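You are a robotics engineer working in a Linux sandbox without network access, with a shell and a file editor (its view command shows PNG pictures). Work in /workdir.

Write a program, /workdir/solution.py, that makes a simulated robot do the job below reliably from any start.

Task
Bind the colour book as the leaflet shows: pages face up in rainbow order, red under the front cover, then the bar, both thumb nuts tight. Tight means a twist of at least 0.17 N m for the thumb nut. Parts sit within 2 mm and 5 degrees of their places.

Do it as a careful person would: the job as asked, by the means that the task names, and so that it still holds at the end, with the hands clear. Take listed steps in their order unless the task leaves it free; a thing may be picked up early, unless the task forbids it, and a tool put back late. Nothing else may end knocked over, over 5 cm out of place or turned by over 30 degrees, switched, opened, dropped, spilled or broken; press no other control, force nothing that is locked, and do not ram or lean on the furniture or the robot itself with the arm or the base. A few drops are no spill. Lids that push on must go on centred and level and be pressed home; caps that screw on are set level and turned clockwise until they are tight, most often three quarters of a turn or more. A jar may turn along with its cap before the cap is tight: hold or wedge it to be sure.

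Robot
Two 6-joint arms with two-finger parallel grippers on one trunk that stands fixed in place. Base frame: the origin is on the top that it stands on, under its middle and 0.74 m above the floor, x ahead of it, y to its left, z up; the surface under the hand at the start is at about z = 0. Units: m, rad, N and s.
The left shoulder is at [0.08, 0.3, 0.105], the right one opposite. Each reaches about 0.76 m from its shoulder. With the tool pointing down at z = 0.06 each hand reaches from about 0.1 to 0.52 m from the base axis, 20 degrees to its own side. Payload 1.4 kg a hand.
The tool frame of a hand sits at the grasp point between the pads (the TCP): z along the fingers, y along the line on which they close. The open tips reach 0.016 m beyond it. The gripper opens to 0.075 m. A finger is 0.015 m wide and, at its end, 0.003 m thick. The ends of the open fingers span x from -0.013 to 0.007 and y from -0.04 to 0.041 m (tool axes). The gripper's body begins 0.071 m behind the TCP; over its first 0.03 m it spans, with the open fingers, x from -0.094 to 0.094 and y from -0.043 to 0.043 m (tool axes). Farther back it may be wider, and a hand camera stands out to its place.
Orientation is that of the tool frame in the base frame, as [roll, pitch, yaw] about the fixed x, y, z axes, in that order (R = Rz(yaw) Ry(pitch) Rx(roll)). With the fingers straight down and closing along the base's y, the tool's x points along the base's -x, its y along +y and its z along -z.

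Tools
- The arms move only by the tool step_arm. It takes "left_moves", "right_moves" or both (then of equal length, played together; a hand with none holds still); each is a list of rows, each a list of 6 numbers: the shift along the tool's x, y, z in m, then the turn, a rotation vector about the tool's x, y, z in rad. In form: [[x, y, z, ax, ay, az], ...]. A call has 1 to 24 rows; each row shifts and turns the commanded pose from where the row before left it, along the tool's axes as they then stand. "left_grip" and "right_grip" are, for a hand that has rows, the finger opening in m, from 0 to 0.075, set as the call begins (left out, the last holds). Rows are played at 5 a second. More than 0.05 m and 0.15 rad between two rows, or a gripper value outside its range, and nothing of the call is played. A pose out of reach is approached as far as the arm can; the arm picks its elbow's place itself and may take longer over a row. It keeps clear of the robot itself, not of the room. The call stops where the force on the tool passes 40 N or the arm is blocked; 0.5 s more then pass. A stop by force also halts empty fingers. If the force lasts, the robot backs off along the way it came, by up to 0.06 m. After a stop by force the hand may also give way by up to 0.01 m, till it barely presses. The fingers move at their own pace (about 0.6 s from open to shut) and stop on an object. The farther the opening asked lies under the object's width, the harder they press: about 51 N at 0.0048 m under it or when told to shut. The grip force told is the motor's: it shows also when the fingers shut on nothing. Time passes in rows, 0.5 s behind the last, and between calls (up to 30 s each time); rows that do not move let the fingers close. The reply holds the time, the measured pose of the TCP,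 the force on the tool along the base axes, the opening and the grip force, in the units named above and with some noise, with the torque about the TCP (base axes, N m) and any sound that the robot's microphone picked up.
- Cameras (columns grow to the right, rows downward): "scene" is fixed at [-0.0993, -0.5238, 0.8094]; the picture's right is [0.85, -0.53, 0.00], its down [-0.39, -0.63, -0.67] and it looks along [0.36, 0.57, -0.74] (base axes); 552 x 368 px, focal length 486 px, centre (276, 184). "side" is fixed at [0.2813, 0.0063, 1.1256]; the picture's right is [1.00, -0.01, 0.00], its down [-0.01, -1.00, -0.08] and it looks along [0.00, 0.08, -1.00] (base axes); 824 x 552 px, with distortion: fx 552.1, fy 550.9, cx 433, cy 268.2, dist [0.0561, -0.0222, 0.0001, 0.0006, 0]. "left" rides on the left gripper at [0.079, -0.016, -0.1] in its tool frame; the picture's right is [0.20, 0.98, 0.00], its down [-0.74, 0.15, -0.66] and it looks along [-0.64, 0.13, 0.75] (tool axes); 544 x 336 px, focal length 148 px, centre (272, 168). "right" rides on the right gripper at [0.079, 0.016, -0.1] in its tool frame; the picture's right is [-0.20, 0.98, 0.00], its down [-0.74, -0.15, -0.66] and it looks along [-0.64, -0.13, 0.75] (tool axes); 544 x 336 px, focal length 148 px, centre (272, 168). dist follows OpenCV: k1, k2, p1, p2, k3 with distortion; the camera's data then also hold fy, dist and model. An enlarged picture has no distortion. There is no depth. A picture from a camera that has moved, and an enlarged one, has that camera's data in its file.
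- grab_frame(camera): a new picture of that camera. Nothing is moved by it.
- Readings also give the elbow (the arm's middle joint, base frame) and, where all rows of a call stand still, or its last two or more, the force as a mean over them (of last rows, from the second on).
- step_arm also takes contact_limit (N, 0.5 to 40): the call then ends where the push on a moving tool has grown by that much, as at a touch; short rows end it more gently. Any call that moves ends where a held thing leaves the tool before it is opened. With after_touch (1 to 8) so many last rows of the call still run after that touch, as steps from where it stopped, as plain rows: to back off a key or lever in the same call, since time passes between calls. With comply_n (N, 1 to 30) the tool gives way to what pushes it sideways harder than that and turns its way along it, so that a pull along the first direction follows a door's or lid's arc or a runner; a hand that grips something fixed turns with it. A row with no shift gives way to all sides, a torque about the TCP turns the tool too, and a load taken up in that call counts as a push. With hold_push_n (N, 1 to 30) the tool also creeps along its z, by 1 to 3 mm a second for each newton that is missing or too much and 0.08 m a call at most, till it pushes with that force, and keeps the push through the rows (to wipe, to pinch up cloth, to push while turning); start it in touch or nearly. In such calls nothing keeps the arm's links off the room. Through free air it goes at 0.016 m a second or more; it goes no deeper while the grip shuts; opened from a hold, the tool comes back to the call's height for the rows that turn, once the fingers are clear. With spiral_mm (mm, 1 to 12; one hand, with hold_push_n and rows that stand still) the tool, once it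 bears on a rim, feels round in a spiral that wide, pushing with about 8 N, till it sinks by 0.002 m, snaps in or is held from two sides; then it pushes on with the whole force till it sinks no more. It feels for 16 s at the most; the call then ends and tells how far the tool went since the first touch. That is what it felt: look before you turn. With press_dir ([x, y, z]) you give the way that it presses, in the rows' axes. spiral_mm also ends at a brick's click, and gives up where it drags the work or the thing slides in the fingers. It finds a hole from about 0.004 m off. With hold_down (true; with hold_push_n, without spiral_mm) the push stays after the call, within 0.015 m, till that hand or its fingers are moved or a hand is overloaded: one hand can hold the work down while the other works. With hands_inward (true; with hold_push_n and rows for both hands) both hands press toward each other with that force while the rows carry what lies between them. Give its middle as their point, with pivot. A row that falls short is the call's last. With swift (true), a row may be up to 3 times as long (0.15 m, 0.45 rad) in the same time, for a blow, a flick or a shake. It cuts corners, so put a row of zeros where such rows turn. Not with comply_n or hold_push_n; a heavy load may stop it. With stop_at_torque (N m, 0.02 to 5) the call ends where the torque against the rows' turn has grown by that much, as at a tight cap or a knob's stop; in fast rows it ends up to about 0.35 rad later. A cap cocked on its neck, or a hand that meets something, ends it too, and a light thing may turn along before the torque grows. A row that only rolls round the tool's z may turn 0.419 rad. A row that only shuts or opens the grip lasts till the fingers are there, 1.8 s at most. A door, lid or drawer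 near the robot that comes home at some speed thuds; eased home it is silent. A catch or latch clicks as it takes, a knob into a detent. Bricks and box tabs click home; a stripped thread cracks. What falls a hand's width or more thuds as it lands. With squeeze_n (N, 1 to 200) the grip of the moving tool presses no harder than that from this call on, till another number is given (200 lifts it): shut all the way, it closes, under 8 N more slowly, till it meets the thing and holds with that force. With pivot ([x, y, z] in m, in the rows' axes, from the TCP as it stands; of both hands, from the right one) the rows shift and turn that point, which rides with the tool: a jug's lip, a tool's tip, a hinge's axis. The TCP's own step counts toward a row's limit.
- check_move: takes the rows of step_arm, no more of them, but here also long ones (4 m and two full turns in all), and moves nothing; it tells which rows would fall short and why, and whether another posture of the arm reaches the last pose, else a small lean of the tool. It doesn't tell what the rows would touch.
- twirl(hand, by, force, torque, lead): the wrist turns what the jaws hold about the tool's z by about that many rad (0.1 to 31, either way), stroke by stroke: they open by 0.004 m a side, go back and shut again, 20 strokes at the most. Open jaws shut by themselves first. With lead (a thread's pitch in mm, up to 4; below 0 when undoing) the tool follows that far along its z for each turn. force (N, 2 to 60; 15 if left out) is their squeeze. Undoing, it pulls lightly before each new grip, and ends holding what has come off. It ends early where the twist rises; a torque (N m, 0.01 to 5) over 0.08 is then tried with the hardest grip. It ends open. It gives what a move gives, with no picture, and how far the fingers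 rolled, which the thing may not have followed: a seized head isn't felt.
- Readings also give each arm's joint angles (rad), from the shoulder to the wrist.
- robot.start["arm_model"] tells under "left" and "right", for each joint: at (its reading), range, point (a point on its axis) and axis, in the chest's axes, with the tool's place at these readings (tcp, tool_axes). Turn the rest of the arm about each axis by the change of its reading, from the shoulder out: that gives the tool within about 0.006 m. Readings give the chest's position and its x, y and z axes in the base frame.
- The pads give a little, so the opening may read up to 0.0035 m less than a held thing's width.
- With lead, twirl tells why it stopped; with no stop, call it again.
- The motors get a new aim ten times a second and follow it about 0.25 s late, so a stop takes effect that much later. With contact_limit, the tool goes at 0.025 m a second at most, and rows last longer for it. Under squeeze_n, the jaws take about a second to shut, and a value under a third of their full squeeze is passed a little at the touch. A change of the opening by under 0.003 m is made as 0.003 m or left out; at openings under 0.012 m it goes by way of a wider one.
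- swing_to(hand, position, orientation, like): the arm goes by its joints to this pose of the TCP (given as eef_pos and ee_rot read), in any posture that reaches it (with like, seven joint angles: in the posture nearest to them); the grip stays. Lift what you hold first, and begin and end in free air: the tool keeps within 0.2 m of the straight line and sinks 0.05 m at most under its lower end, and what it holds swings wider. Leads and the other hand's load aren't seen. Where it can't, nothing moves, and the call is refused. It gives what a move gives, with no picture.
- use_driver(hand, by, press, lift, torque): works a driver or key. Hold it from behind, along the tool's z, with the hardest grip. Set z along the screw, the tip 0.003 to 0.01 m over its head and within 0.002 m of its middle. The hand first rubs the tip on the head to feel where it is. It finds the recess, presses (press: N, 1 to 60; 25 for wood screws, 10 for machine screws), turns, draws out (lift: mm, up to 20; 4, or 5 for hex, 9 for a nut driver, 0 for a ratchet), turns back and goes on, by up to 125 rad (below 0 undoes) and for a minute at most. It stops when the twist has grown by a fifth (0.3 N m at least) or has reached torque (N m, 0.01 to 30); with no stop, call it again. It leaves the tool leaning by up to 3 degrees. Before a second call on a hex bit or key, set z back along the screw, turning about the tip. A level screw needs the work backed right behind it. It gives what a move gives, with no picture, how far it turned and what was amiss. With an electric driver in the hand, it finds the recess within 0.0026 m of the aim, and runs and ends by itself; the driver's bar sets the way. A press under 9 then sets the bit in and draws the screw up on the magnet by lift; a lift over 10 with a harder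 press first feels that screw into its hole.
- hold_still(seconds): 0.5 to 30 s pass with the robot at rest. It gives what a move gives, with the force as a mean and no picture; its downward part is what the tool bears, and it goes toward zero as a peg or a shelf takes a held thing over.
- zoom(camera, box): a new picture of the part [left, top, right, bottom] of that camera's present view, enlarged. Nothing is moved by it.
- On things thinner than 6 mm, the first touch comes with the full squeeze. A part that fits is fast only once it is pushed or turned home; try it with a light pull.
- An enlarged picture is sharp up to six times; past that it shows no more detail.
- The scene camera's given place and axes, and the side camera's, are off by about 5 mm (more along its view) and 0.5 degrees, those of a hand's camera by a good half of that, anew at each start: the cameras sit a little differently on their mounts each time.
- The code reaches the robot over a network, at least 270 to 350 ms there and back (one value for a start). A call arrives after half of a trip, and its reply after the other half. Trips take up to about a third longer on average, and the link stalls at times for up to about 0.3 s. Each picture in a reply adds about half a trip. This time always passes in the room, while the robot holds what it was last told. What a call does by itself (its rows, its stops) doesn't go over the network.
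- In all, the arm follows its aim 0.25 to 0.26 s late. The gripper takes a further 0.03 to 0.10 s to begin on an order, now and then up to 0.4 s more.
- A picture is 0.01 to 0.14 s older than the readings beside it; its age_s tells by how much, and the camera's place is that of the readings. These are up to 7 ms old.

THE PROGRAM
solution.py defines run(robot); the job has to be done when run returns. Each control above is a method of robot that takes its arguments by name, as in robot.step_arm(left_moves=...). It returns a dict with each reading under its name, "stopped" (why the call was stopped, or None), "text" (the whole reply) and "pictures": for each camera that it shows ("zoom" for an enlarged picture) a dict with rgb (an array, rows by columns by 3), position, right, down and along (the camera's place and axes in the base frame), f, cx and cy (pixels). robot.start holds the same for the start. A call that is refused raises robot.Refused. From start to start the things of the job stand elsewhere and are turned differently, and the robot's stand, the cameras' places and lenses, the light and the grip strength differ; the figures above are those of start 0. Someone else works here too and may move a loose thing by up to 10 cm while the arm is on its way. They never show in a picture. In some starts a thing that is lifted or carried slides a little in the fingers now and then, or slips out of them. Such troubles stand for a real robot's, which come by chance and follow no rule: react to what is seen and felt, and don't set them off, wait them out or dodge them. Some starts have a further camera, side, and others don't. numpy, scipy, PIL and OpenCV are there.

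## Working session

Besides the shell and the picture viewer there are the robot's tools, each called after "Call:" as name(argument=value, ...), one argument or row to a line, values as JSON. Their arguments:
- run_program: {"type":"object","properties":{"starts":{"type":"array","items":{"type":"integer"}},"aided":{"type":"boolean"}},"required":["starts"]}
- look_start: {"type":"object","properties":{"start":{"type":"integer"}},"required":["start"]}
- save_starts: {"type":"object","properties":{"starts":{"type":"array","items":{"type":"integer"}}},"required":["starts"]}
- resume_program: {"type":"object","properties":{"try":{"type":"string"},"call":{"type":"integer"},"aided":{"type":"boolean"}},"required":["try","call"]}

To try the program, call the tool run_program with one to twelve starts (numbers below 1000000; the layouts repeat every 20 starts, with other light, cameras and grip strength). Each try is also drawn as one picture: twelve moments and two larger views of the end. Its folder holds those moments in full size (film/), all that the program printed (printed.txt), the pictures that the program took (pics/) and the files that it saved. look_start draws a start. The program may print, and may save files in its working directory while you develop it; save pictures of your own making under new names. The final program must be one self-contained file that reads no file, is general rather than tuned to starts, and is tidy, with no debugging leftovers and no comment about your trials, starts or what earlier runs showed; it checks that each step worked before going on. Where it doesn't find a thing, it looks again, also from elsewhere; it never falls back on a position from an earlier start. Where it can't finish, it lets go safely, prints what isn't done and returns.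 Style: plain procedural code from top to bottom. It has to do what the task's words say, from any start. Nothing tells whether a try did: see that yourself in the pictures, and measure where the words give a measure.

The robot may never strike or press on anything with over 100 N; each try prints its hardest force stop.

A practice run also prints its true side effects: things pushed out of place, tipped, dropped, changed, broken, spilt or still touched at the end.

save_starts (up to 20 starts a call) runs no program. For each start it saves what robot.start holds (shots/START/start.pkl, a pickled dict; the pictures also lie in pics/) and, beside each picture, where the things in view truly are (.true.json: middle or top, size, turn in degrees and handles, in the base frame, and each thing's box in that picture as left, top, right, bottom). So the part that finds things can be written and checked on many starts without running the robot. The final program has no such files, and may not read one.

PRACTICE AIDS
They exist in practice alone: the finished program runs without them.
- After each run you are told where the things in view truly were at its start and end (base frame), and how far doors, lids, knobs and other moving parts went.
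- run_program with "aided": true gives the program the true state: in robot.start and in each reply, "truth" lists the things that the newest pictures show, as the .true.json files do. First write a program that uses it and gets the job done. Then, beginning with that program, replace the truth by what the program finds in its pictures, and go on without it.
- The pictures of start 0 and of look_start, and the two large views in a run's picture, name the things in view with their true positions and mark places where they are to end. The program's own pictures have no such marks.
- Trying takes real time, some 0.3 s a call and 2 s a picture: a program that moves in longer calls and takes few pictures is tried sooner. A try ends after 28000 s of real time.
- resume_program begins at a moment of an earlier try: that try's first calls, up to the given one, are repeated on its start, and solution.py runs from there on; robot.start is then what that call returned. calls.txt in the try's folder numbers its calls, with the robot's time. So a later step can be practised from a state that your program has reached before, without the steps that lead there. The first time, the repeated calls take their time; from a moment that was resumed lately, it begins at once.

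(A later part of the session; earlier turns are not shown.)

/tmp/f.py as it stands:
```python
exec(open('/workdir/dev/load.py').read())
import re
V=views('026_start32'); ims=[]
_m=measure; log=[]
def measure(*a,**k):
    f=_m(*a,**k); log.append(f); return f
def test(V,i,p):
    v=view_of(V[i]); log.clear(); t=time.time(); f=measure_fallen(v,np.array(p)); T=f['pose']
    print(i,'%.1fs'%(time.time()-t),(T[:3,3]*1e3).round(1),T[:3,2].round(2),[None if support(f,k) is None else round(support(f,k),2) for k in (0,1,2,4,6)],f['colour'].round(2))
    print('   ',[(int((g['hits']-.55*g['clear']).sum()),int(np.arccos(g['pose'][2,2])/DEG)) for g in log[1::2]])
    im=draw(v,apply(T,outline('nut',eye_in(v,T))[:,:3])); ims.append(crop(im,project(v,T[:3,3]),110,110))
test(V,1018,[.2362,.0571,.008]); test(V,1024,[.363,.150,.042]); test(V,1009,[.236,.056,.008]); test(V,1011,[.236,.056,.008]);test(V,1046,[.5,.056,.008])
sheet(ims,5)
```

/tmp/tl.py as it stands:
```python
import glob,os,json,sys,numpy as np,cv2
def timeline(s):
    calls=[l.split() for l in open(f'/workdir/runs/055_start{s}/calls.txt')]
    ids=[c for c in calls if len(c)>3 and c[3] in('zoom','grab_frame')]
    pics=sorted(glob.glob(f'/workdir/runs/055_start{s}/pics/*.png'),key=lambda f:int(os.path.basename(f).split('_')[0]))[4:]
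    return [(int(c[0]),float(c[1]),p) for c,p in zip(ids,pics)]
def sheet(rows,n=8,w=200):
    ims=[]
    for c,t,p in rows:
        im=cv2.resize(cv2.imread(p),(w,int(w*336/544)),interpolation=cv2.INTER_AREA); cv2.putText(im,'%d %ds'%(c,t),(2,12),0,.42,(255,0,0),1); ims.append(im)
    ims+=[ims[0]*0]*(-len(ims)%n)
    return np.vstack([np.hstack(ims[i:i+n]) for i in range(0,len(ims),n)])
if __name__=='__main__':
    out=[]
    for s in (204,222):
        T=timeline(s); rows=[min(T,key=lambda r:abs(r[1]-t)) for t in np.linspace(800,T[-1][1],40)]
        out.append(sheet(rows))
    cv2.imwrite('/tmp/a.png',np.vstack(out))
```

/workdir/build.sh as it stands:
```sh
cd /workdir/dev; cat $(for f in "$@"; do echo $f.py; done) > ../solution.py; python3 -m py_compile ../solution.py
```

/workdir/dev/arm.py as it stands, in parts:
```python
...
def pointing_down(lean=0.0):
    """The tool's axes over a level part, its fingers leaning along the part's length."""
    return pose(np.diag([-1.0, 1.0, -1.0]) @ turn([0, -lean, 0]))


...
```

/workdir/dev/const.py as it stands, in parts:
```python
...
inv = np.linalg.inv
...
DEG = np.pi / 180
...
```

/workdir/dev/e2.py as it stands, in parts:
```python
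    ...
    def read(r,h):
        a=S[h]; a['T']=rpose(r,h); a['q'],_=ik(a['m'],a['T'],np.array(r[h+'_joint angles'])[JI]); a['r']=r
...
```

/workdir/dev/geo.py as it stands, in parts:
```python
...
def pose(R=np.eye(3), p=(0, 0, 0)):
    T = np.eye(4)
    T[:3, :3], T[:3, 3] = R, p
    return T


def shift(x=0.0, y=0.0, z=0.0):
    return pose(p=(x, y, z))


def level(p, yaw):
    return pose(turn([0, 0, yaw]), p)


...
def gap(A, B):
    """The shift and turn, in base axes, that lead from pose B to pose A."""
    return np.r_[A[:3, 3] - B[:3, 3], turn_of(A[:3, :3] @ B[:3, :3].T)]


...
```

Call:
run_program(
  starts=[311,300,301,304,307,309,310,313,314,317,319,331],
)

```text
start 311: the program ran to its end; ended at 349 s after 217 calls; force stops 0; side effects: none; picture: runs/057_start311/film.png
truly, at the start (base frame, m): back cover middle [0.294, 0.207, 0.024], turned -91.0 degrees; pink page middle [0.339, 0.426, 0.016], turned 1.0 degrees; purple page middle [0.34, -0.211, 0.016], turned 0.0 degrees; blue page middle [0.34, 0.041, 0.016], turned 0.0 degrees; green page middle [0.336, 0.594, 0.016], turned 1.0 degrees; yellow page middle [0.34, 0.342, 0.016], turned 1.0 degrees; orange page middle [0.34, -0.127, 0.016], turned 0.0 degrees; red page middle [0.338, 0.51, 0.016], turned 1.0 degrees; front cover middle [0.34, -0.043, 0.016], turned 0.0 degrees; binding bar middle [0.214, 0.416, 0.01], turned -89.0 degrees; thumb nut middle [0.215, 0.025, 0.012], turned 180.0 degrees; thumb nut middle [0.232, -0.055, 0.012], turned 94.0 degrees; colour book leaflet middle [0.57, 0.199, 0.133], turned -91.0 degrees; left page board middle [0.298, 0.467, 0.007], turned -89.0 degrees; right page board middle [0.3, -0.085, 0.007], turned -90.0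 degrees; washing basket middle [0.558, 0.58, 0.03], turned -90.0 degrees
truly, at the end (base frame, m): back cover middle [0.291, 0.209, 0.024], turned -91.0 degrees; pink page middle [0.291, 0.208, 0.007], turned -91.0 degrees; purple page middle [0.071, 0.138, 0.002], turned 0.0 degrees; blue page middle [0.34, 0.041, 0.016], turned 0.0 degrees; green page middle [0.336, 0.594, 0.016], turned 1.0 degrees; yellow page middle [0.34, 0.342, 0.016], turned 1.0 degrees; orange page middle [0.34, -0.127, 0.016], turned 0.0 degrees; red page middle [0.338, 0.51, 0.016], turned 1.0 degrees; front cover middle [0.34, -0.043, 0.016], turned 0.0 degrees; binding bar middle [0.214, 0.416, 0.01], turned -89.0 degrees; thumb nut middle [0.215, 0.025, 0.012], turned 180.0 degrees; thumb nut middle [0.232, -0.055, 0.012], turned 94.0 degrees; left page board middle [0.298, 0.467, 0.007], turned -89.0 degrees; blue t-shirt middle [0.561, 0.589, 0.036], its own corners (two of the hem, then the upper outer ends) [[0.482, 0.585, 0.005], [0.554, 0.593, 0.005], [0.61, 0.491, 0.005], [0.506, 0.666, 0.005]], the middle of its top edge [0.645, 0.567, 0.009], 21% lying open; washing basket middle [0.558, 0.58, 0.03], turned -90.0 degrees; colour book leaflet middle [0.57, 0.199, 0.133], turned -91.0 degrees
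Not done: purple page on the posts, blue page on the posts, green page on the posts, yellow page on the posts, orange page on the posts, red page on the posts, front cover on the posts, bar on the posts, left nut on its post, right nut on its post, left nut tight, right nut tight, book back in its place

start 300: the program ran to its end; ended at 2317 s after 1253 calls; force stops 0; side effects: none; picture: runs/057_start300/film.png
truly, at the start (base frame, m): back cover middle [0.335, 0.102, 0.024], turned -90.0 degrees; pink page middle [0.381, 0.325, 0.016], turned 2.0 degrees; purple page middle [0.39, -0.311, 0.016], turned 0.0 degrees; blue page middle [0.39, -0.059, 0.016], turned 0.0 degrees; green page middle [0.376, 0.493, 0.016], turned 2.0 degrees; yellow page middle [0.383, 0.241, 0.016], turned 2.0 degrees; orange page middle [0.39, -0.227, 0.016], turned 0.0 degrees; red page middle [0.378, 0.409, 0.016], turned 2.0 degrees; front cover middle [0.39, -0.143, 0.016], turned 0.0 degrees; binding bar middle [0.256, 0.313, 0.01], turned -88.0 degrees; thumb nut middle [0.249, -0.084, 0.012], turned 60.0 degrees; thumb nut middle [0.265, -0.145, 0.012], turned 180.0 degrees; left page board middle [0.34, 0.366, 0.007], turned -88.0 degrees; right page board middle [0.35, -0.185, 0.007], turned -90.0 degrees; colour book leaflet middle [0.599, 0.067, 0.133], turned -88.0 degrees; washing basket middle [0.608, 0.48, 0.03], turned -90.0 degrees
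truly, at the end (base frame, m): back cover middle [0.324, 0.116, 0.024], turned -90.0 degrees; pink page middle [0.324, 0.115, 0.006], turned -90.0 degrees; purple page middle [0.324, 0.115, 0.009], turned -90.0 degrees; blue page middle [0.323, 0.115, 0.012], turned -90.0 degrees; green page middle [0.324, 0.115, 0.015], turned -90.0 degrees; yellow page middle [0.324, 0.115, 0.018], turned -90.0 degrees; orange page middle [0.324, 0.116, 0.021], turned -90.0 degrees; red page middle [0.324, 0.116, 0.024], turned -90.0 degrees; front cover middle [0.323, 0.116, 0.028], turned -90.0 degrees; binding bar middle [0.341, 0.116, 0.033], turned 90.0 degrees; thumb nut middle [0.342, 0.068, 0.043], turned 158.0 degrees; thumb nut middle [0.342, 0.164, 0.043], turned -1.0 degrees; left page board middle [0.34, 0.367, 0.007], turned -88.0 degrees; right page board middle [0.35, -0.185, 0.007], turned -90.0 degrees; blue t-shirt middle [0.611, 0.489, 0.036], its own corners (two of the hem, then the upper outer ends) [[0.532, 0.485, 0.005], [0.604, 0.493, 0.005], [0.66, 0.391, 0.005], [0.556, 0.566, 0.005]], the middle of its top edge [0.695, 0.467, 0.009], 21% lying open; washing basket middle [0.608, 0.48, 0.03], turned -90.0 degrees
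The book is bound, its nuts tightened with 0.49 and 0.51 N m.

start 301: the program ran to its end; ended at 1987 s after 1152 calls; force stops 0; side effects: none; picture: runs/057_start301/film.png
truly, at the start (base frame, m): back cover middle [0.35, 0.19, 0.024], turned -90.0 degrees; pink page middle [0.356, 0.425, 0.016], turned -6.0 degrees; purple page middle [0.39, -0.211, 0.016], turned 0.0 degrees; blue page middle [0.39, 0.041, 0.016], turned 0.0 degrees; green page middle [0.374, 0.592, 0.016], turned -6.0 degrees; yellow page middle [0.347, 0.341, 0.016], turned -6.0 degrees; orange page middle [0.39, -0.127, 0.016], turned 0.0 degrees; red page middle [0.365, 0.509, 0.016], turned -6.0 degrees; front cover middle [0.39, -0.043, 0.016], turned 0.0 degrees; binding bar middle [0.231, 0.43, 0.01], turned -96.0 degrees; thumb nut middle [0.265, 0.025, 0.012], turned 180.0 degrees; thumb nut middle [0.265, -0.045, 0.012], turned 180.0 degrees; left page board middle [0.321, 0.471, 0.007], turned -96.0 degrees; right page board middle [0.35, -0.085, 0.007], turned -90.0 degrees; colour book leaflet middle [0.598, 0.099, 0.133], turned -91.0 degrees; washing basket middle [0.608, 0.58, 0.03], turned -90.0 degrees
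truly, at the end (base frame, m): back cover middle [0.331, 0.193, 0.024], turned -91.0 degrees; pink page middle [0.331, 0.193, 0.006], turned -91.0 degrees; purple page middle [0.331, 0.193, 0.009], turned -91.0 degrees; blue page middle [0.331, 0.193, 0.012], turned -91.0 degrees; green page middle [0.331, 0.193, 0.015], turned -91.0 degrees; yellow page middle [0.331, 0.193, 0.018], turned -91.0 degrees; orange page middle [0.331, 0.193, 0.021], turned -91.0 degrees; red page middle [0.331, 0.193, 0.024], turned -91.0 degrees; front cover middle [0.331, 0.193, 0.028], turned -91.0 degrees; binding bar middle [0.349, 0.193, 0.033], turned 89.0 degrees; thumb nut middle [0.35, 0.241, 0.043], turned -27.0 degrees; thumb nut middle [0.349, 0.145, 0.043], turned 130.0 degrees; left page board middle [0.321, 0.471, 0.007], turned -96.0 degrees; right page board middle [0.35, -0.085, 0.007], turned -90.0 degrees; washing basket middle [0.608, 0.58, 0.03], turned -90.0 degrees; blue t-shirt middle [0.611, 0.589, 0.036], its own corners (two of the hem, then the upper outer ends) [[0.532, 0.585, 0.005], [0.604, 0.593, 0.005], [0.66, 0.491, 0.005], [0.556, 0.666, 0.005]], the middle of its top edge [0.695, 0.567, 0.009], 21% lying open
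The book is bound, its nuts tightened with 0.45 and 0.36 N m.

start 304: the program ran to its end; ended at 2191 s after 1229 calls; force stops 0; side effects: none; picture: runs/057_start304/film.png
truly, at the start (base frame, m): back cover middle [0.342, -0.018, 0.024], turned -88.0 degrees; pink page middle [0.364, 0.228, 0.016], turned -2.0 degrees; purple page middle [0.39, -0.411, 0.016], turned 0.0 degrees; blue page middle [0.39, -0.159, 0.016], turned 0.0 degrees; green page middle [0.369, 0.396, 0.016], turned -2.0 degrees; yellow page middle [0.362, 0.144, 0.016], turned -2.0 degrees; orange page middle [0.39, -0.327, 0.016], turned 0.0 degrees; red page middle [0.366, 0.312, 0.016], turned -2.0 degrees; front cover middle [0.39, -0.243, 0.016], turned 0.0 degrees; binding bar middle [0.239, 0.223, 0.01], turned -92.0 degrees; thumb nut middle [0.265, -0.175, 0.012], turned 180.0 degrees; thumb nut middle [0.265, -0.245, 0.012], turned 180.0 degrees; right page board middle [0.35, -0.285, 0.007], turned -90.0 degrees; left page board middle [0.325, 0.271, 0.007], turned -92.0 degrees; blue t-shirt middle [0.611, 0.389, 0.036], its own corners (two of the hem, then the upper outer ends) [[0.532, 0.385, 0.005], [0.604, 0.393, 0.005], [0.66, 0.291, 0.005], [0.556, 0.466, 0.005]], the middle of its top edge [0.695, 0.367, 0.009], 21% lying open; washing basket middle [0.608, 0.38, 0.03], turned -90.0 degrees
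truly, at the end (base frame, m): back cover middle [0.319, -0.005, 0.024], turned -87.0 degrees; pink page middle [0.319, -0.005, 0.006], turned -87.0 degrees; purple page middle [0.319, -0.005, 0.009], turned -87.0 degrees; blue page middle [0.319, -0.005, 0.012], turned -87.0 degrees; green page middle [0.319, -0.005, 0.015], turned -87.0 degrees; yellow page middle [0.319, -0.005, 0.018], turned -87.0 degrees; orange page middle [0.319, -0.005, 0.021], turned -87.0 degrees; red page middle [0.319, -0.005, 0.024], turned -87.0 degrees; front cover middle [0.319, -0.005, 0.028], turned -87.0 degrees; binding bar middle [0.337, -0.004, 0.033], turned -87.0 degrees; thumb nut middle [0.34, -0.052, 0.043], turned 0.0 degrees; thumb nut middle [0.334, 0.044, 0.043], turned -54.0 degrees; right page board middle [0.35, -0.285, 0.007], turned -90.0 degrees; left page board middle [0.325, 0.271, 0.007], turned -92.0 degrees; blue t-shirt middle [0.611, 0.389, 0.036], its own corners (two of the hem, then the upper outer ends) [[0.532, 0.385, 0.005], [0.604, 0.393, 0.005], [0.66, 0.291, 0.005], [0.556, 0.466, 0.005]], the middle of its top edge [0.695, 0.367, 0.009], 21% lying open; washing basket middle [0.608, 0.38, 0.03], turned -90.0 degrees
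The book is bound, its nuts tightened with 0.36 and 0.36 N m.

start 307: the program ran to its end; ended at 2428 s after 1363 calls; force stops 0; side effects: none; picture: runs/057_start307/film.png
truly, at the start (base frame, m): back cover middle [0.335, 0.079, 0.024], turned -85.0 degrees; pink page middle [0.39, 0.323, 0.016], turned 0.0 degrees; purple page middle [0.394, -0.316, 0.016], turned 0.0 degrees; blue page middle [0.393, -0.064, 0.016], turned 0.0 degrees; green page middle [0.39, 0.491, 0.016], turned 0.0 degrees; yellow page middle [0.39, 0.239, 0.016], turned 0.0 degrees; orange page middle [0.393, -0.232, 0.016], turned 0.0 degrees; red page middle [0.39, 0.407, 0.016], turned 0.0 degrees; front cover middle [0.393, -0.148, 0.016], turned 0.0 degrees; binding bar middle [0.265, 0.315, 0.01], turned -90.0 degrees; thumb nut middle [0.268, -0.08, 0.012], turned -180.0 degrees; thumb nut middle [0.279, -0.153, 0.012], turned -70.0 degrees; left page board middle [0.35, 0.365, 0.007], turned -90.0 degrees; right page board middle [0.353, -0.19, 0.007], turned -90.0 degrees; washing basket middle [0.608, 0.48, 0.03], turned -90.0 degrees; blue t-shirt middle [0.611, 0.489, 0.036], its own corners (two of the hem, then the upper outer ends) [[0.532, 0.485, 0.005], [0.604, 0.493, 0.005], [0.66, 0.391, 0.005], [0.556, 0.566, 0.005]], the middle of its top edge [0.695, 0.467, 0.009], 21% lying open
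truly, at the end (base frame, m): back cover middle [0.298, 0.066, 0.024], turned -82.0 degrees; pink page middle [0.298, 0.065, 0.006], turned -82.0 degrees; purple page middle [0.298, 0.066, 0.009], turned -82.0 degrees; blue page middle [0.298, 0.065, 0.012], turned -83.0 degrees; green page middle [0.298, 0.066, 0.015], turned -82.0 degrees; yellow page middle [0.298, 0.066, 0.018], turned -82.0 degrees; orange page middle [0.298, 0.066, 0.021], turned -82.0 degrees; red page middle [0.298, 0.066, 0.024], turned -82.0 degrees; front cover middle [0.298, 0.066, 0.028], turned -82.0 degrees; binding bar middle [0.316, 0.069, 0.034], turned 98.0 degrees; thumb nut middle [0.322, 0.021, 0.043], turned 143.0 degrees; thumb nut middle [0.31, 0.116, 0.043], turned 140.0 degrees; left page board middle [0.35, 0.365, 0.007], turned -90.0 degrees; right page board middle [0.353, -0.19, 0.007], turned -90.0 degrees; blue t-shirt middle [0.611, 0.489, 0.036], its own corners (two of the hem, then the upper outer ends) [[0.532, 0.485, 0.005], [0.604, 0.493, 0.005], [0.66, 0.391, 0.005], [0.556, 0.566, 0.005]], the middle of its top edge [0.695, 0.467, 0.009], 21% lying open; washing basket middle [0.608, 0.48, 0.03], turned -90.0 degrees
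The book is bound, its nuts tightened with 0.41 and 0.39 N m.

start 309: the program ran to its end; ended at 2142 s after 1222 calls; force stops 0; side effects: none; picture: runs/057_start309/film.png
truly, at the start (base frame, m): back cover middle [0.344, 0.106, 0.024], turned -90.0 degrees; pink page middle [0.39, 0.323, 0.016], turned 0.0 degrees; purple page middle [0.39, -0.311, 0.016], turned 0.0 degrees; blue page middle [0.39, -0.059, 0.016], turned 0.0 degrees; green page middle [0.39, 0.491, 0.016], turned 0.0 degrees; yellow page middle [0.39, 0.239, 0.016], turned 0.0 degrees; orange page middle [0.39, -0.227, 0.016], turned 0.0 degrees; red page middle [0.39, 0.407, 0.016], turned 0.0 degrees; front cover middle [0.39, -0.143, 0.016], turned 0.0 degrees; binding bar middle [0.265, 0.315, 0.01], turned -90.0 degrees; thumb nut middle [0.261, -0.088, 0.012], turned -43.0 degrees; thumb nut middle [0.265, -0.145, 0.012], turned 180.0 degrees; left page board middle [0.35, 0.365, 0.007], turned -90.0 degrees; right page board middle [0.35, -0.185, 0.007], turned -90.0 degrees; washing basket middle [0.608, 0.48, 0.03], turned -90.0 degrees; blue t-shirt middle [0.611, 0.489, 0.036], its own corners (two of the hem, then the upper outer ends) [[0.532, 0.485, 0.005], [0.604, 0.493, 0.005], [0.66, 0.391, 0.005], [0.556, 0.566, 0.005]], the middle of its top edge [0.695, 0.467, 0.009], 21% lying open
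truly, at the end (base frame, m): back cover middle [0.325, 0.115, 0.024], turned -85.0 degrees; pink page middle [0.324, 0.114, 0.006], turned -85.0 degrees; purple page middle [0.325, 0.114, 0.009], turned -85.0 degrees; blue page middle [0.325, 0.114, 0.012], turned -85.0 degrees; green page middle [0.324, 0.114, 0.015], turned -85.0 degrees; yellow page middle [0.324, 0.115, 0.018], turned -85.0 degrees; orange page middle [0.324, 0.115, 0.021], turned -85.0 degrees; red page middle [0.324, 0.114, 0.024], turned -85.0 degrees; front cover middle [0.325, 0.115, 0.028], turned -85.0 degrees; binding bar middle [0.342, 0.117, 0.033], turned 95.0 degrees; thumb nut middle [0.347, 0.069, 0.043], turned 57.0 degrees; thumb nut middle [0.338, 0.164, 0.043], turned -177.0 degrees; left page board middle [0.35, 0.365, 0.007], turned -90.0 degrees; right page board middle [0.35, -0.185, 0.007], turned -90.0 degrees; blue t-shirt middle [0.611, 0.489, 0.036], its own corners (two of the hem, then the upper outer ends) [[0.532, 0.485, 0.005], [0.604, 0.493, 0.005], [0.66, 0.391, 0.005], [0.556, 0.566, 0.005]], the middle of its top edge [0.695, 0.467, 0.009], 21% lying open; washing basket middle [0.608, 0.48, 0.03], turned -90.0 degrees
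The book is bound, its nuts tightened with 0.51 and 0.34 N m.

start 310: the program ran to its end; ended at 2288 s after 1251 calls; force stops 0; side effects: none; picture: runs/057_start310/film.png
truly, at the start (base frame, m): back cover middle [0.335, 0.079, 0.024], turned -89.0 degrees; pink page middle [0.372, 0.323, 0.016], turned 7.0 degrees; purple page middle [0.39, -0.311, 0.016], turned 0.0 degrees; blue page middle [0.39, -0.059, 0.016], turned 0.0 degrees; green page middle [0.351, 0.49, 0.016], turned 7.0 degrees; yellow page middle [0.382, 0.24, 0.016], turned 7.0 degrees; orange page middle [0.39, -0.227, 0.016], turned 0.0 degrees; red page middle [0.361, 0.407, 0.016], turned 7.0 degrees; front cover middle [0.39, -0.143, 0.016], turned 0.0 degrees; binding bar middle [0.248, 0.3, 0.01], turned -83.0 degrees; thumb nut middle [0.265, -0.075, 0.012], turned 180.0 degrees; thumb nut middle [0.265, -0.145, 0.012], turned 180.0 degrees; left page board middle [0.327, 0.36, 0.007], turned -83.0 degrees; right page board middle [0.35, -0.185, 0.007], turned -90.0 degrees; washing basket middle [0.608, 0.48, 0.03], turned -90.0 degrees; blue t-shirt middle [0.611, 0.489, 0.036], its own corners (two of the hem, then the upper outer ends) [[0.532, 0.485, 0.005], [0.604, 0.493, 0.005], [0.66, 0.391, 0.005], [0.556, 0.566, 0.005]], the middle of its top edge [0.695, 0.467, 0.009], 21% lying open
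truly, at the end (base frame, m): back cover middle [0.316, 0.087, 0.024], turned -90.0 degrees; pink page middle [0.316, 0.086, 0.006], turned -90.0 degrees; purple page middle [0.316, 0.086, 0.009], turned -90.0 degrees; blue page middle [0.316, 0.086, 0.012], turned -90.0 degrees; green page middle [0.315, 0.087, 0.015], turned -90.0 degrees; yellow page middle [0.316, 0.086, 0.018], turned -90.0 degrees; orange page middle [0.316, 0.086, 0.021], turned -90.0 degrees; red page middle [0.315, 0.087, 0.024], turned -90.0 degrees; front cover middle [0.315, 0.087, 0.028], turned -90.0 degrees; binding bar middle [0.333, 0.087, 0.033], turned -90.0 degrees; thumb nut middle [0.334, 0.039, 0.043], turned 132.0 degrees; thumb nut middle [0.334, 0.135, 0.043], turned -29.0 degrees; left page board middle [0.327, 0.36, 0.007], turned -83.0 degrees; right page board middle [0.35, -0.185, 0.007], turned -90.0 degrees; blue t-shirt middle [0.611, 0.489, 0.036], its own corners (two of the hem, then the upper outer ends) [[0.532, 0.485, 0.005], [0.604, 0.493, 0.005], [0.66, 0.391, 0.005], [0.556, 0.566, 0.005]], the middle of its top edge [0.695, 0.467, 0.009], 21% lying open; washing basket middle [0.608, 0.48, 0.03], turned -90.0 degrees
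The book is bound, its nuts tightened with 0.37 and 0.46 N m.

start 313: the program ran to its end; ended at 726 s after 479 calls; force stops 0; side effects: none; picture: runs/057_start313/film.png
truly, at the start (base frame, m): back cover middle [0.338, 0.097, 0.024], turned -82.0 degrees; pink page middle [0.341, 0.324, 0.016], turned -3.0 degrees; purple page middle [0.39, -0.311, 0.016], turned 0.0 degrees; blue page middle [0.39, -0.059, 0.016], turned 0.0 degrees; green page middle [0.349, 0.492, 0.016], turned -3.0 degrees; yellow page middle [0.337, 0.24, 0.016], turned -3.0 degrees; orange page middle [0.39, -0.227, 0.016], turned 0.0 degrees; red page middle [0.345, 0.408, 0.016], turned -3.0 degrees; front cover middle [0.39, -0.143, 0.016], turned 0.0 degrees; binding bar middle [0.216, 0.321, 0.01], turned -93.0 degrees; thumb nut middle [0.265, -0.075, 0.012], turned 180.0 degrees; thumb nut middle [0.265, -0.145, 0.012], turned 180.0 degrees; left page board middle [0.303, 0.368, 0.007], turned -93.0 degrees; right page board middle [0.35, -0.185, 0.007], turned -90.0 degrees; colour book leaflet middle [0.6, 0.1, 0.133], turned -87.0 degrees; washing basket middle [0.608, 0.48, 0.03], turned -90.0 degrees
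truly, at the end (base frame, m): back cover middle [0.319, 0.102, 0.024], turned -80.0 degrees; pink page middle [0.319, 0.102, 0.006], turned -80.0 degrees; purple page middle [0.319, 0.102, 0.009], turned -80.0 degrees; blue page middle [0.32, 0.102, 0.012], turned -80.0 degrees; green page middle [0.32, 0.102, 0.015], turned -80.0 degrees; yellow page middle [0.319, 0.102, 0.018], turned -80.0 degrees; orange page middle [0.319, 0.102, 0.021], turned -80.0 degrees; red page middle [0.319, 0.102, 0.024], turned -80.0 degrees; front cover middle [0.097, 0.155, 0.002], turned 3.0 degrees; binding bar middle [0.216, 0.321, 0.01], turned -93.0 degrees; thumb nut middle [0.265, -0.075, 0.012], turned 180.0 degrees; thumb nut middle [0.265, -0.145, 0.012], turned 180.0 degrees; left page board middle [0.303, 0.368, 0.007], turned -93.0 degrees; right page board middle [0.35, -0.185, 0.007], turned -90.0 degrees; blue t-shirt middle [0.611, 0.489, 0.036], its own corners (two of the hem, then the upper outer ends) [[0.532, 0.485, 0.005], [0.604, 0.493, 0.005], [0.66, 0.391, 0.005], [0.556, 0.566, 0.005]], the middle of its top edge [0.695, 0.467, 0.009], 21% lying open; washing basket middle [0.608, 0.48, 0.03], turned -90.0 degrees
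Not done: front cover on the posts, bar on the posts, left nut on its post, right nut on its post, left nut tight, right nut tight, book back in its place

start 314: the program ran to its end; ended at 2276 s after 1291 calls; force stops 0; side effects: none; picture: runs/057_start314/film.png
truly, at the start (base frame, m): back cover middle [0.346, -0.002, 0.024], turned -88.0 degrees; pink page middle [0.363, 0.226, 0.016], turned -3.0 degrees; purple page middle [0.39, -0.411, 0.016], turned 0.0 degrees; blue page middle [0.39, -0.159, 0.016], turned 0.0 degrees; green page middle [0.371, 0.394, 0.016], turned -3.0 degrees; yellow page middle [0.36, 0.142, 0.016], turned -3.0 degrees; orange page middle [0.39, -0.327, 0.016], turned 0.0 degrees; red page middle [0.367, 0.31, 0.016], turned -3.0 degrees; front cover middle [0.39, -0.243, 0.016], turned 0.0 degrees; binding bar middle [0.223, 0.218, 0.01], turned 80.0 degrees; thumb nut middle [0.265, -0.175, 0.012], turned 180.0 degrees; thumb nut middle [0.265, -0.245, 0.012], turned 180.0 degrees; right page board middle [0.35, -0.285, 0.007], turned -90.0 degrees; left page board middle [0.325, 0.27, 0.007], turned -93.0 degrees; blue t-shirt middle [0.611, 0.389, 0.036], its own corners (two of the hem, then the upper outer ends) [[0.532, 0.385, 0.005], [0.604, 0.393, 0.005], [0.66, 0.291, 0.005], [0.556, 0.466, 0.005]], the middle of its top edge [0.695, 0.367, 0.009], 21% lying open; washing basket middle [0.608, 0.38, 0.03], turned -90.0 degrees
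truly, at the end (base frame, m): back cover middle [0.326, 0.003, 0.024], turned -87.0 degrees; pink page middle [0.326, 0.003, 0.006], turned -87.0 degrees; purple page middle [0.325, 0.003, 0.009], turned -87.0 degrees; blue page middle [0.326, 0.003, 0.012], turned -87.0 degrees; green page middle [0.325, 0.003, 0.015], turned -87.0 degrees; yellow page middle [0.325, 0.004, 0.018], turned -87.0 degrees; orange page middle [0.325, 0.004, 0.021], turned -87.0 degrees; red page middle [0.325, 0.004, 0.024], turned -87.0 degrees; front cover middle [0.325, 0.004, 0.028], turned -87.0 degrees; binding bar middle [0.343, 0.005, 0.033], turned 93.0 degrees; thumb nut middle [0.346, -0.043, 0.043], turned -20.0 degrees; thumb nut middle [0.341, 0.052, 0.043], turned 124.0 degrees; right page board middle [0.35, -0.285, 0.007], turned -90.0 degrees; left page board middle [0.325, 0.27, 0.007], turned -93.0 degrees; blue t-shirt middle [0.611, 0.389, 0.036], its own corners (two of the hem, then the upper outer ends) [[0.532, 0.385, 0.005], [0.604, 0.393, 0.005], [0.66, 0.291, 0.005], [0.556, 0.466, 0.005]], the middle of its top edge [0.695, 0.367, 0.009], 21% lying open; washing basket middle [0.608, 0.38, 0.03], turned -90.0 degrees
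The book is bound, its nuts tightened with 0.45 and 0.49 N m.

start 317: the program ran to its end; ended at 2156 s after 1260 calls; force stops 0; side effects: none; picture: runs/057_start317/film.png
truly, at the start (base frame, m): back cover middle [0.292, 0.024, 0.024], turned -86.0 degrees; pink page middle [0.311, 0.277, 0.016], turned 3.0 degrees; purple page middle [0.34, -0.361, 0.016], turned 0.0 degrees; blue page middle [0.34, -0.109, 0.016], turned 0.0 degrees; green page middle [0.302, 0.444, 0.016], turned 3.0 degrees; yellow page middle [0.315, 0.193, 0.016], turned 3.0 degrees; orange page middle [0.34, -0.277, 0.016], turned 0.0 degrees; red page middle [0.306, 0.36, 0.016], turned 3.0 degrees; front cover middle [0.34, -0.193, 0.016], turned 0.0 degrees; binding bar middle [0.179, 0.243, 0.01], turned 74.0 degrees; thumb nut middle [0.215, -0.125, 0.012], turned 180.0 degrees; thumb nut middle [0.215, -0.195, 0.012], turned 180.0 degrees; right page board middle [0.3, -0.235, 0.007], turned -90.0 degrees; left page board middle [0.269, 0.316, 0.007], turned -87.0 degrees; blue t-shirt middle [0.561, 0.439, 0.036], its own corners (two of the hem, then the upper outer ends) [[0.482, 0.435, 0.005], [0.554, 0.443, 0.005], [0.61, 0.341, 0.005], [0.506, 0.516, 0.005]], the middle of its top edge [0.645, 0.417, 0.009], 21% lying open; washing basket middle [0.558, 0.43, 0.03], turned -90.0 degrees
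truly, at the end (base frame, m): back cover middle [0.282, 0.037, 0.024], turned -85.0 degrees; pink page middle [0.282, 0.037, 0.006], turned -85.0 degrees; purple page middle [0.282, 0.037, 0.009], turned -85.0 degrees; blue page middle [0.282, 0.038, 0.012], turned -85.0 degrees; green page middle [0.282, 0.038, 0.015], turned -85.0 degrees; yellow page middle [0.282, 0.037, 0.018], turned -85.0 degrees; orange page middle [0.282, 0.038, 0.021], turned -85.0 degrees; red page middle [0.282, 0.037, 0.024], turned -84.0 degrees; front cover middle [0.282, 0.038, 0.028], turned -85.0 degrees; binding bar middle [0.3, 0.039, 0.033], turned 96.0 degrees; thumb nut middle [0.304, -0.009, 0.043], turned -73.0 degrees; thumb nut middle [0.295, 0.087, 0.043], turned 108.0 degrees; left page board middle [0.269, 0.316, 0.007], turned -87.0 degrees; right page board middle [0.3, -0.235, 0.007], turned -90.0 degrees; blue t-shirt middle [0.561, 0.439, 0.036], its own corners (two of the hem, then the upper outer ends) [[0.482, 0.435, 0.005], [0.554, 0.443, 0.005], [0.61, 0.341, 0.005], [0.506, 0.516, 0.005]], the middle of its top edge [0.645, 0.417, 0.009], 21% lying open; washing basket middle [0.558, 0.43, 0.03], turned -90.0 degrees
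The book is bound, its nuts tightened with 0.36 and 0.37 N m.

start 319: the program ran to its end; ended at 2291 s after 1284 calls; force stops 0; side effects: none; picture: runs/057_start319/film.png
truly, at the start (base frame, m): back cover middle [0.344, -0.015, 0.024], turned -92.0 degrees; pink page middle [0.35, 0.221, 0.016], turned 2.0 degrees; purple page middle [0.39, -0.411, 0.016], turned 0.0 degrees; blue page middle [0.39, -0.159, 0.016], turned 0.0 degrees; green page middle [0.344, 0.389, 0.016], turned 2.0 degrees; yellow page middle [0.354, 0.137, 0.016], turned 2.0 degrees; orange page middle [0.39, -0.327, 0.016], turned 0.0 degrees; red page middle [0.347, 0.305, 0.016], turned 2.0 degrees; front cover middle [0.39, -0.243, 0.016], turned 0.0 degrees; binding bar middle [0.226, 0.208, 0.01], turned -88.0 degrees; thumb nut middle [0.265, -0.175, 0.012], turned 180.0 degrees; thumb nut middle [0.265, -0.245, 0.012], turned 180.0 degrees; right page board middle [0.35, -0.285, 0.007], turned -90.0 degrees; left page board middle [0.309, 0.261, 0.007], turned -88.0 degrees; blue t-shirt middle [0.611, 0.389, 0.036], its own corners (two of the hem, then the upper outer ends) [[0.532, 0.385, 0.005], [0.604, 0.393, 0.005], [0.66, 0.291, 0.005], [0.556, 0.466, 0.005]], the middle of its top edge [0.695, 0.367, 0.009], 21% lying open; washing basket middle [0.608, 0.38, 0.03], turned -90.0 degrees
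truly, at the end (base frame, m): back cover middle [0.32, -0.008, 0.024], turned -90.0 degrees; pink page middle [0.32, -0.007, 0.006], turned -90.0 degrees; purple page middle [0.32, -0.007, 0.009], turned -90.0 degrees; blue page middle [0.32, -0.007, 0.012], turned -90.0 degrees; green page middle [0.32, -0.007, 0.015], turned -90.0 degrees; yellow page middle [0.32, -0.007, 0.018], turned -90.0 degrees; orange page middle [0.32, -0.007, 0.021], turned -90.0 degrees; red page middle [0.32, -0.007, 0.024], turned -90.0 degrees; front cover middle [0.32, -0.007, 0.028], turned -90.0 degrees; binding bar middle [0.337, -0.007, 0.033], turned -90.0 degrees; thumb nut middle [0.338, 0.04, 0.043], turned -31.0 degrees; thumb nut middle [0.338, -0.056, 0.043], turned -55.0 degrees; right page board middle [0.35, -0.285, 0.007], turned -90.0 degrees; left page board middle [0.309, 0.261, 0.007], turned -88.0 degrees; blue t-shirt middle [0.611, 0.389, 0.036], its own corners (two of the hem, then the upper outer ends) [[0.532, 0.385, 0.005], [0.604, 0.393, 0.005], [0.66, 0.291, 0.005], [0.556, 0.466, 0.005]], the middle of its top edge [0.695, 0.367, 0.009], 21% lying open; washing basket middle [0.608, 0.38, 0.03], turned -90.0 degrees
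The book is bound, its nuts tightened with 0.42 and 0.50 N m.

start 331: the program ran to its end; ended at 2021 s after 1153 calls; force stops 0; side effects: none; picture: runs/057_start331/film.png
truly, at the start (base frame, m): back cover middle [0.294, 0.207, 0.024], turned -91.0 degrees; pink page middle [0.339, 0.426, 0.016], turned 1.0 degrees; purple page middle [0.34, -0.211, 0.016], turned 0.0 degrees; blue page middle [0.34, 0.041, 0.016], turned 0.0 degrees; green page middle [0.336, 0.594, 0.016], turned 1.0 degrees; yellow page middle [0.34, 0.342, 0.016], turned 1.0 degrees; orange page middle [0.34, -0.127, 0.016], turned 0.0 degrees; red page middle [0.338, 0.51, 0.016], turned 1.0 degrees; front cover middle [0.34, -0.043, 0.016], turned 0.0 degrees; binding bar middle [0.214, 0.416, 0.01], turned -89.0 degrees; thumb nut middle [0.215, 0.025, 0.012], turned 180.0 degrees; thumb nut middle [0.232, -0.055, 0.012], turned 94.0 degrees; colour book leaflet middle [0.57, 0.199, 0.133], turned -91.0 degrees; left page board middle [0.298, 0.467, 0.007], turned -89.0 degrees; right page board middle [0.3, -0.085, 0.007], turned -90.0 degrees; washing basket middle [0.558, 0.58, 0.03], turned -90.0 degrees
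truly, at the end (base frame, m): back cover middle [0.277, 0.206, 0.024], turned -91.0 degrees; pink page middle [0.278, 0.206, 0.006], turned -91.0 degrees; purple page middle [0.278, 0.206, 0.009], turned -91.0 degrees; blue page middle [0.278, 0.207, 0.012], turned -91.0 degrees; green page middle [0.278, 0.206, 0.015], turned -91.0 degrees; yellow page middle [0.278, 0.206, 0.018], turned -91.0 degrees; orange page middle [0.278, 0.206, 0.021], turned -91.0 degrees; red page middle [0.278, 0.207, 0.024], turned -91.0 degrees; front cover middle [0.278, 0.206, 0.028], turned -91.0 degrees; binding bar middle [0.295, 0.206, 0.034], turned 89.0 degrees; thumb nut middle [0.296, 0.254, 0.043], turned -27.0 degrees; thumb nut middle [0.294, 0.158, 0.043], turned -146.0 degrees; left page board middle [0.298, 0.467, 0.007], turned -89.0 degrees; washing basket middle [0.558, 0.58, 0.03], turned -90.0 degrees; blue t-shirt middle [0.561, 0.589, 0.036], its own corners (two of the hem, then the upper outer ends) [[0.482, 0.585, 0.005], [0.554, 0.593, 0.005], [0.61, 0.491, 0.005], [0.506, 0.666, 0.005]], the middle of its top edge [0.645, 0.567, 0.009], 21% lying open; colour book leaflet middle [0.57, 0.199, 0.133], turned -91.0 degrees
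The book is bound, its nuts tightened with 0.43 and 0.40 N m.
```

```bash
cd /workdir; cmp solution.py dev/sol_057.txt && echo same; tail -n +125 runs/057_start311/calls.txt | awk '{printf "%s:%s:%s ", $1, int($2), substr($4,1,2)}'; echo; echo; tail -n +385 runs/057_start313/calls.txt | awk '{printf "%s:%s:%s ", $1, int($2), substr($4,1,2)}'; sed -i 's/055_start/057_start/g' /tmp/tl.py; python3 - <<'E'
__name__='x'
exec(open('/tmp/tl.py').read())
out=[]
for s in (311,313):
    T=[r for r in timeline(s) if 'zoom' not in r[2] and 'left' in r[2]][-12:]
    out.append(sheet(T,6,240))
cv2.imwrite('/tmp/a.png',np.vstack(out))
E
```

```text
same
125:171:zo 126:173:st 127:175:st 128:176:sw 129:176:zo 130:183:st 131:184:sw 132:187:st 133:187:zo 134:190:st 135:193:st 136:195:st 137:196:sw 138:196:zo 139:201:st 140:203:st 141:205:st 142:206:sw 143:211:st 144:212:sw 145:216:st 146:217:zo 147:219:st 148:220:sw 149:223:st 150:223:gr 151:224:zo 152:225:zo 153:225:zo 154:230:st 155:230:zo 156:231:st 157:234:st 158:235:st 159:237:st 160:241:st 161:243:st 162:245:st 163:246:sw 164:248:st 165:249:sw 166:250:st 167:251:zo 168:252:st 169:255:st 170:256:st 171:261:st 172:262:st 173:265:st 174:266:sw 175:268:st 176:268:zo 177:269:st 178:272:st 179:273:st 180:278:st 181:279:st 182:280:st 183:282:sw 184:283:st 185:283:zo 186:285:st 187:288:st 188:289:st 189:291:st 190:295:st 191:297:st 192:299:st 193:300:sw 194:302:st 195:302:zo 196:304:st 197:306:st 198:310:st 199:312:st 200:315:st 201:316:sw 202:317:st 203:318:zo 204:319:st 205:321:st 206:325:st 207:327:st 208:330:st 209:331:sw 210:332:st 211:333:zo 212:334:st 213:336:st 214:338:st 215:342:st 216:344:st 217:348:st 

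385:581:st 386:582:zo 387:584:st 388:586:st 389:589:st 390:591:st 391:592:sw 392:592:zo 393:597:st 394:598:zo 395:600:st 396:600:zo 397:602:st 398:602:zo 399:604:st 400:605:zo 401:606:st 402:607:zo 403:609:st 404:609:zo 405:611:st 406:612:zo 407:614:st 408:614:zo 409:616:st 410:616:zo 411:618:st 412:618:zo 413:620:st 414:621:zo 415:622:st 416:623:zo 417:625:st 418:626:zo 419:628:st 420:628:zo 421:630:st 422:632:st 423:633:sw 424:634:zo 425:640:st 426:641:sw 427:644:st 428:645:zo 429:647:st 430:650:st 431:652:st 432:653:sw 433:653:zo 434:657:st 435:659:st 436:661:st 437:662:sw 438:666:st 439:668:sw 440:672:st 441:672:zo 442:674:st 443:675:sw 444:678:st 445:679:gr 446:682:st 447:683:gr 448:684:zo 449:685:zo 450:685:zo 451:688:st 452:689:sw 453:691:st 454:692:sw 455:693:st 456:695:sw 457:696:st 458:697:sw 459:698:st 460:699:sw 461:701:st 462:702:sw 463:703:st 464:704:sw 465:706:st 466:707:sw 467:708:st 468:709:sw 469:711:st 470:712:sw 471:713:st 472:714:sw 473:716:st 474:717:sw 475:718:st 476:719:sw 477:721:st 478:722:sw 479:725:st 
```

View /tmp/a.png

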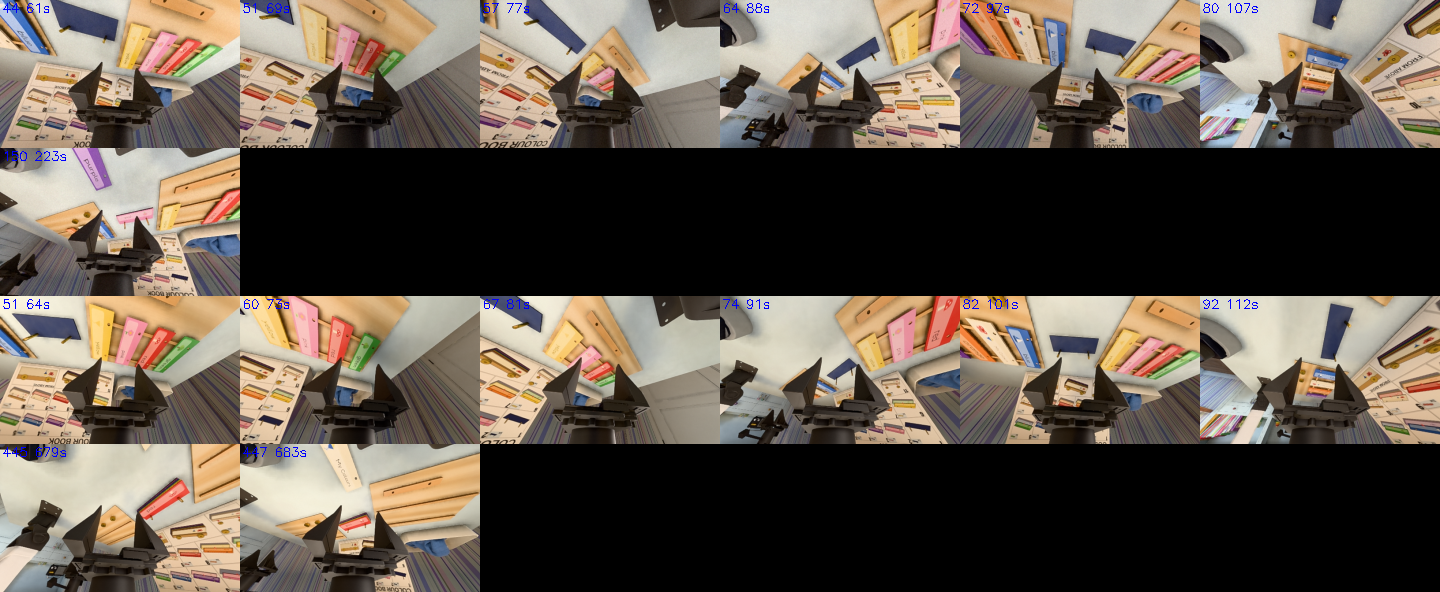

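```bash
cd /workdir; cat > dev/x2.py <<'E'


def run(robot):
    r = robot.hold_still(seconds=0.5)
    f = open('probe.txt', 'w')
    def here(r, h): return pose(Rotation.from_euler('xyz', r[h + '_ee_rot']).as_matrix(), r[h + '_eef_pos'])
    def probe(h, *Ts):
        rows, a = [], here(r, h)
        for T in Ts:
            rows.append(gap(inv(a) @ T, np.eye(4)).round(4).tolist()); a = T
        try: c = robot.check_move(**{h + '_moves': rows})
        except robot.Refused as e: return 'REFUSED %s' % e
        probe.last = c
        return c['text'].replace('\n', ' | ')
    print(here(r, 'left')[:3, 3], file=f)
    for x, y in ((0.071, 0.138), (0.097, 0.155), (0.125, 0.138), (0.15, 0.155), (0.18, 0.1), (0.1, 0.09), (0.1, 0.04)):
        for yaw, lean in ((0, 0), (0, 20), (0, -20), (-179, 0), (-179, 20), (-179, -20), (-90, 0)):
            T = level([x, y, 0.014], yaw * DEG) @ pointing_down(lean * DEG)
            print(x, y, yaw, lean, probe('left', shift(z=0.066) @ T, shift(z=0.035) @ T, T), file=f, flush=True)
    print({k: v for k, v in probe.last.items() if k != 'pictures'}, file=f, flush=True)
E
sh build.sh const geo vis det arm x2
```

```text
(no output)
```

Call:
resume_program(
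  try="057_start311",
  call=154,
)

```text
start 311: the program ran to its end; ended at 247 s after 50 calls; force stops 0; side effects: none; picture: runs/058_start311/film.png
truly, at the start (base frame, m): back cover middle [0.294, 0.207, 0.024], turned -91.0 degrees; pink page middle [0.339, 0.426, 0.016], turned 1.0 degrees; purple page middle [0.34, -0.211, 0.016], turned 0.0 degrees; blue page middle [0.34, 0.041, 0.016], turned 0.0 degrees; green page middle [0.336, 0.594, 0.016], turned 1.0 degrees; yellow page middle [0.34, 0.342, 0.016], turned 1.0 degrees; orange page middle [0.34, -0.127, 0.016], turned 0.0 degrees; red page middle [0.338, 0.51, 0.016], turned 1.0 degrees; front cover middle [0.34, -0.043, 0.016], turned 0.0 degrees; binding bar middle [0.214, 0.416, 0.01], turned -89.0 degrees; thumb nut middle [0.215, 0.025, 0.012], turned 180.0 degrees; thumb nut middle [0.232, -0.055, 0.012], turned 94.0 degrees; colour book leaflet middle [0.57, 0.199, 0.133], turned -91.0 degrees; left page board middle [0.298, 0.467, 0.007], turned -89.0 degrees; right page board middle [0.3, -0.085, 0.007], turned -90.0 degrees; washing basket middle [0.558, 0.58, 0.03], turned -90.0 degrees
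truly, at the end (base frame, m): back cover middle [0.291, 0.209, 0.024], turned -91.0 degrees; pink page middle [0.291, 0.208, 0.007], turned -91.0 degrees; purple page middle [0.071, 0.138, 0.002], turned 0.0 degrees; blue page middle [0.34, 0.041, 0.016], turned 0.0 degrees; green page middle [0.336, 0.594, 0.016], turned 1.0 degrees; yellow page middle [0.34, 0.342, 0.016], turned 1.0 degrees; orange page middle [0.34, -0.127, 0.016], turned 0.0 degrees; red page middle [0.338, 0.51, 0.016], turned 1.0 degrees; front cover middle [0.34, -0.043, 0.016], turned 0.0 degrees; binding bar middle [0.214, 0.416, 0.01], turned -89.0 degrees; thumb nut middle [0.215, 0.025, 0.012], turned 180.0 degrees; thumb nut middle [0.232, -0.055, 0.012], turned 94.0 degrees; right page board middle [0.3, -0.085, 0.007], turned -90.0 degrees; left page board middle [0.298, 0.467, 0.007], turned -89.0 degrees
```

```bash
cd /workdir; cp dev/sol_057.txt solution.py; f=$(ls -d runs/058*)/probe.txt; head -9 $f | cut -c1-420; tail -1 $f | cut -c1-600
```

```text
[0.0676 0.1398 0.0521]
0.071 0.138 0 0 left hand would fall short: row 3 (row 3: the arm would meet the robot's body; short by 0.033 m and 0.0 rad; no clear posture reaches the last pose from here; it does with the tool turned by [0.192, 0.192, 0.0] rad about the base axes)
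0.071 0.138 0 20 left hand would fall short: row 3 (row 3: the arm would meet the robot's body; short by 0.038 m and 0.0 rad; no clear posture reaches the last pose from here; it does with the tool turned by [0.244, 0.0, 0.087] rad about the base axes)
0.071 0.138 0 -20 left hand would fall short: row 3 (row 3: the arm would meet the robot's body; short by 0.032 m and 0.0 rad; no clear posture reaches the last pose from here; it does with the tool turned by [0.175, 0.192, -0.07] rad about the base axes)
0.071 0.138 -179 0 left hand would fall short: row 3 (row 3: the arm would meet the robot's body; short by 0.03 m and 0.0 rad; no clear posture reaches the last pose from here; it does with the tool turned by [0.175, 0.192, 0.0] rad about the base axes)
0.071 0.138 -179 20 left hand would fall short: row 1, 2, 3 (row 1: the arm would meet the robot's body; short by 0.016 m and 1.728 rad; no clear posture reaches the last pose from here; it does with the tool turned by [0.244, 0.0, -0.087] rad about the base axes)
0.071 0.138 -179 -20 left hand would fall short: row 1, 2, 3 (row 1: the arm would meet the robot's body; short by 0.012 m and 1.257 rad; no clear posture reaches the last pose from here; it does with the tool turned by [0.175, -0.175, 0.052] rad about the base axes)
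0.071 0.138 -90 0 left hand would fall short: row 3 (row 3: the arm would meet the robot's body; short by 0.023 m and 0.0 rad; no clear posture reaches the last pose from here; it does with the tool turned by [0.192, 0.192, 0.0] rad about the base axes)
0.097 0.155 0 0 left hand would fall short: row 1, 2, 3 (row 1: the arm would meet the robot's body; short by 0.041 m and 0.052 rad; no clear posture reaches the last pose from here; it does with the tool turned by [0.0, 0.524, 0.0] rad about the base axes)
{'stopped': None, 'text': "left hand would fall short: row 3 (row 3: the arm would meet the robot's body; short by 0.027 m and 0.0 rad; no clear posture reaches the last pose from here; it does with the tool turned by [0.0, 0.262, 0.0] rad about the base axes)", 'left hand would fall short': "row 3 (row 3: the arm would meet the robot's body; short by 0.027 m and 0.0 rad; no clear posture reaches the last pose from here; it does with the tool turned by [0.0, 0.262, 0.0] rad about the base axes)"}
```

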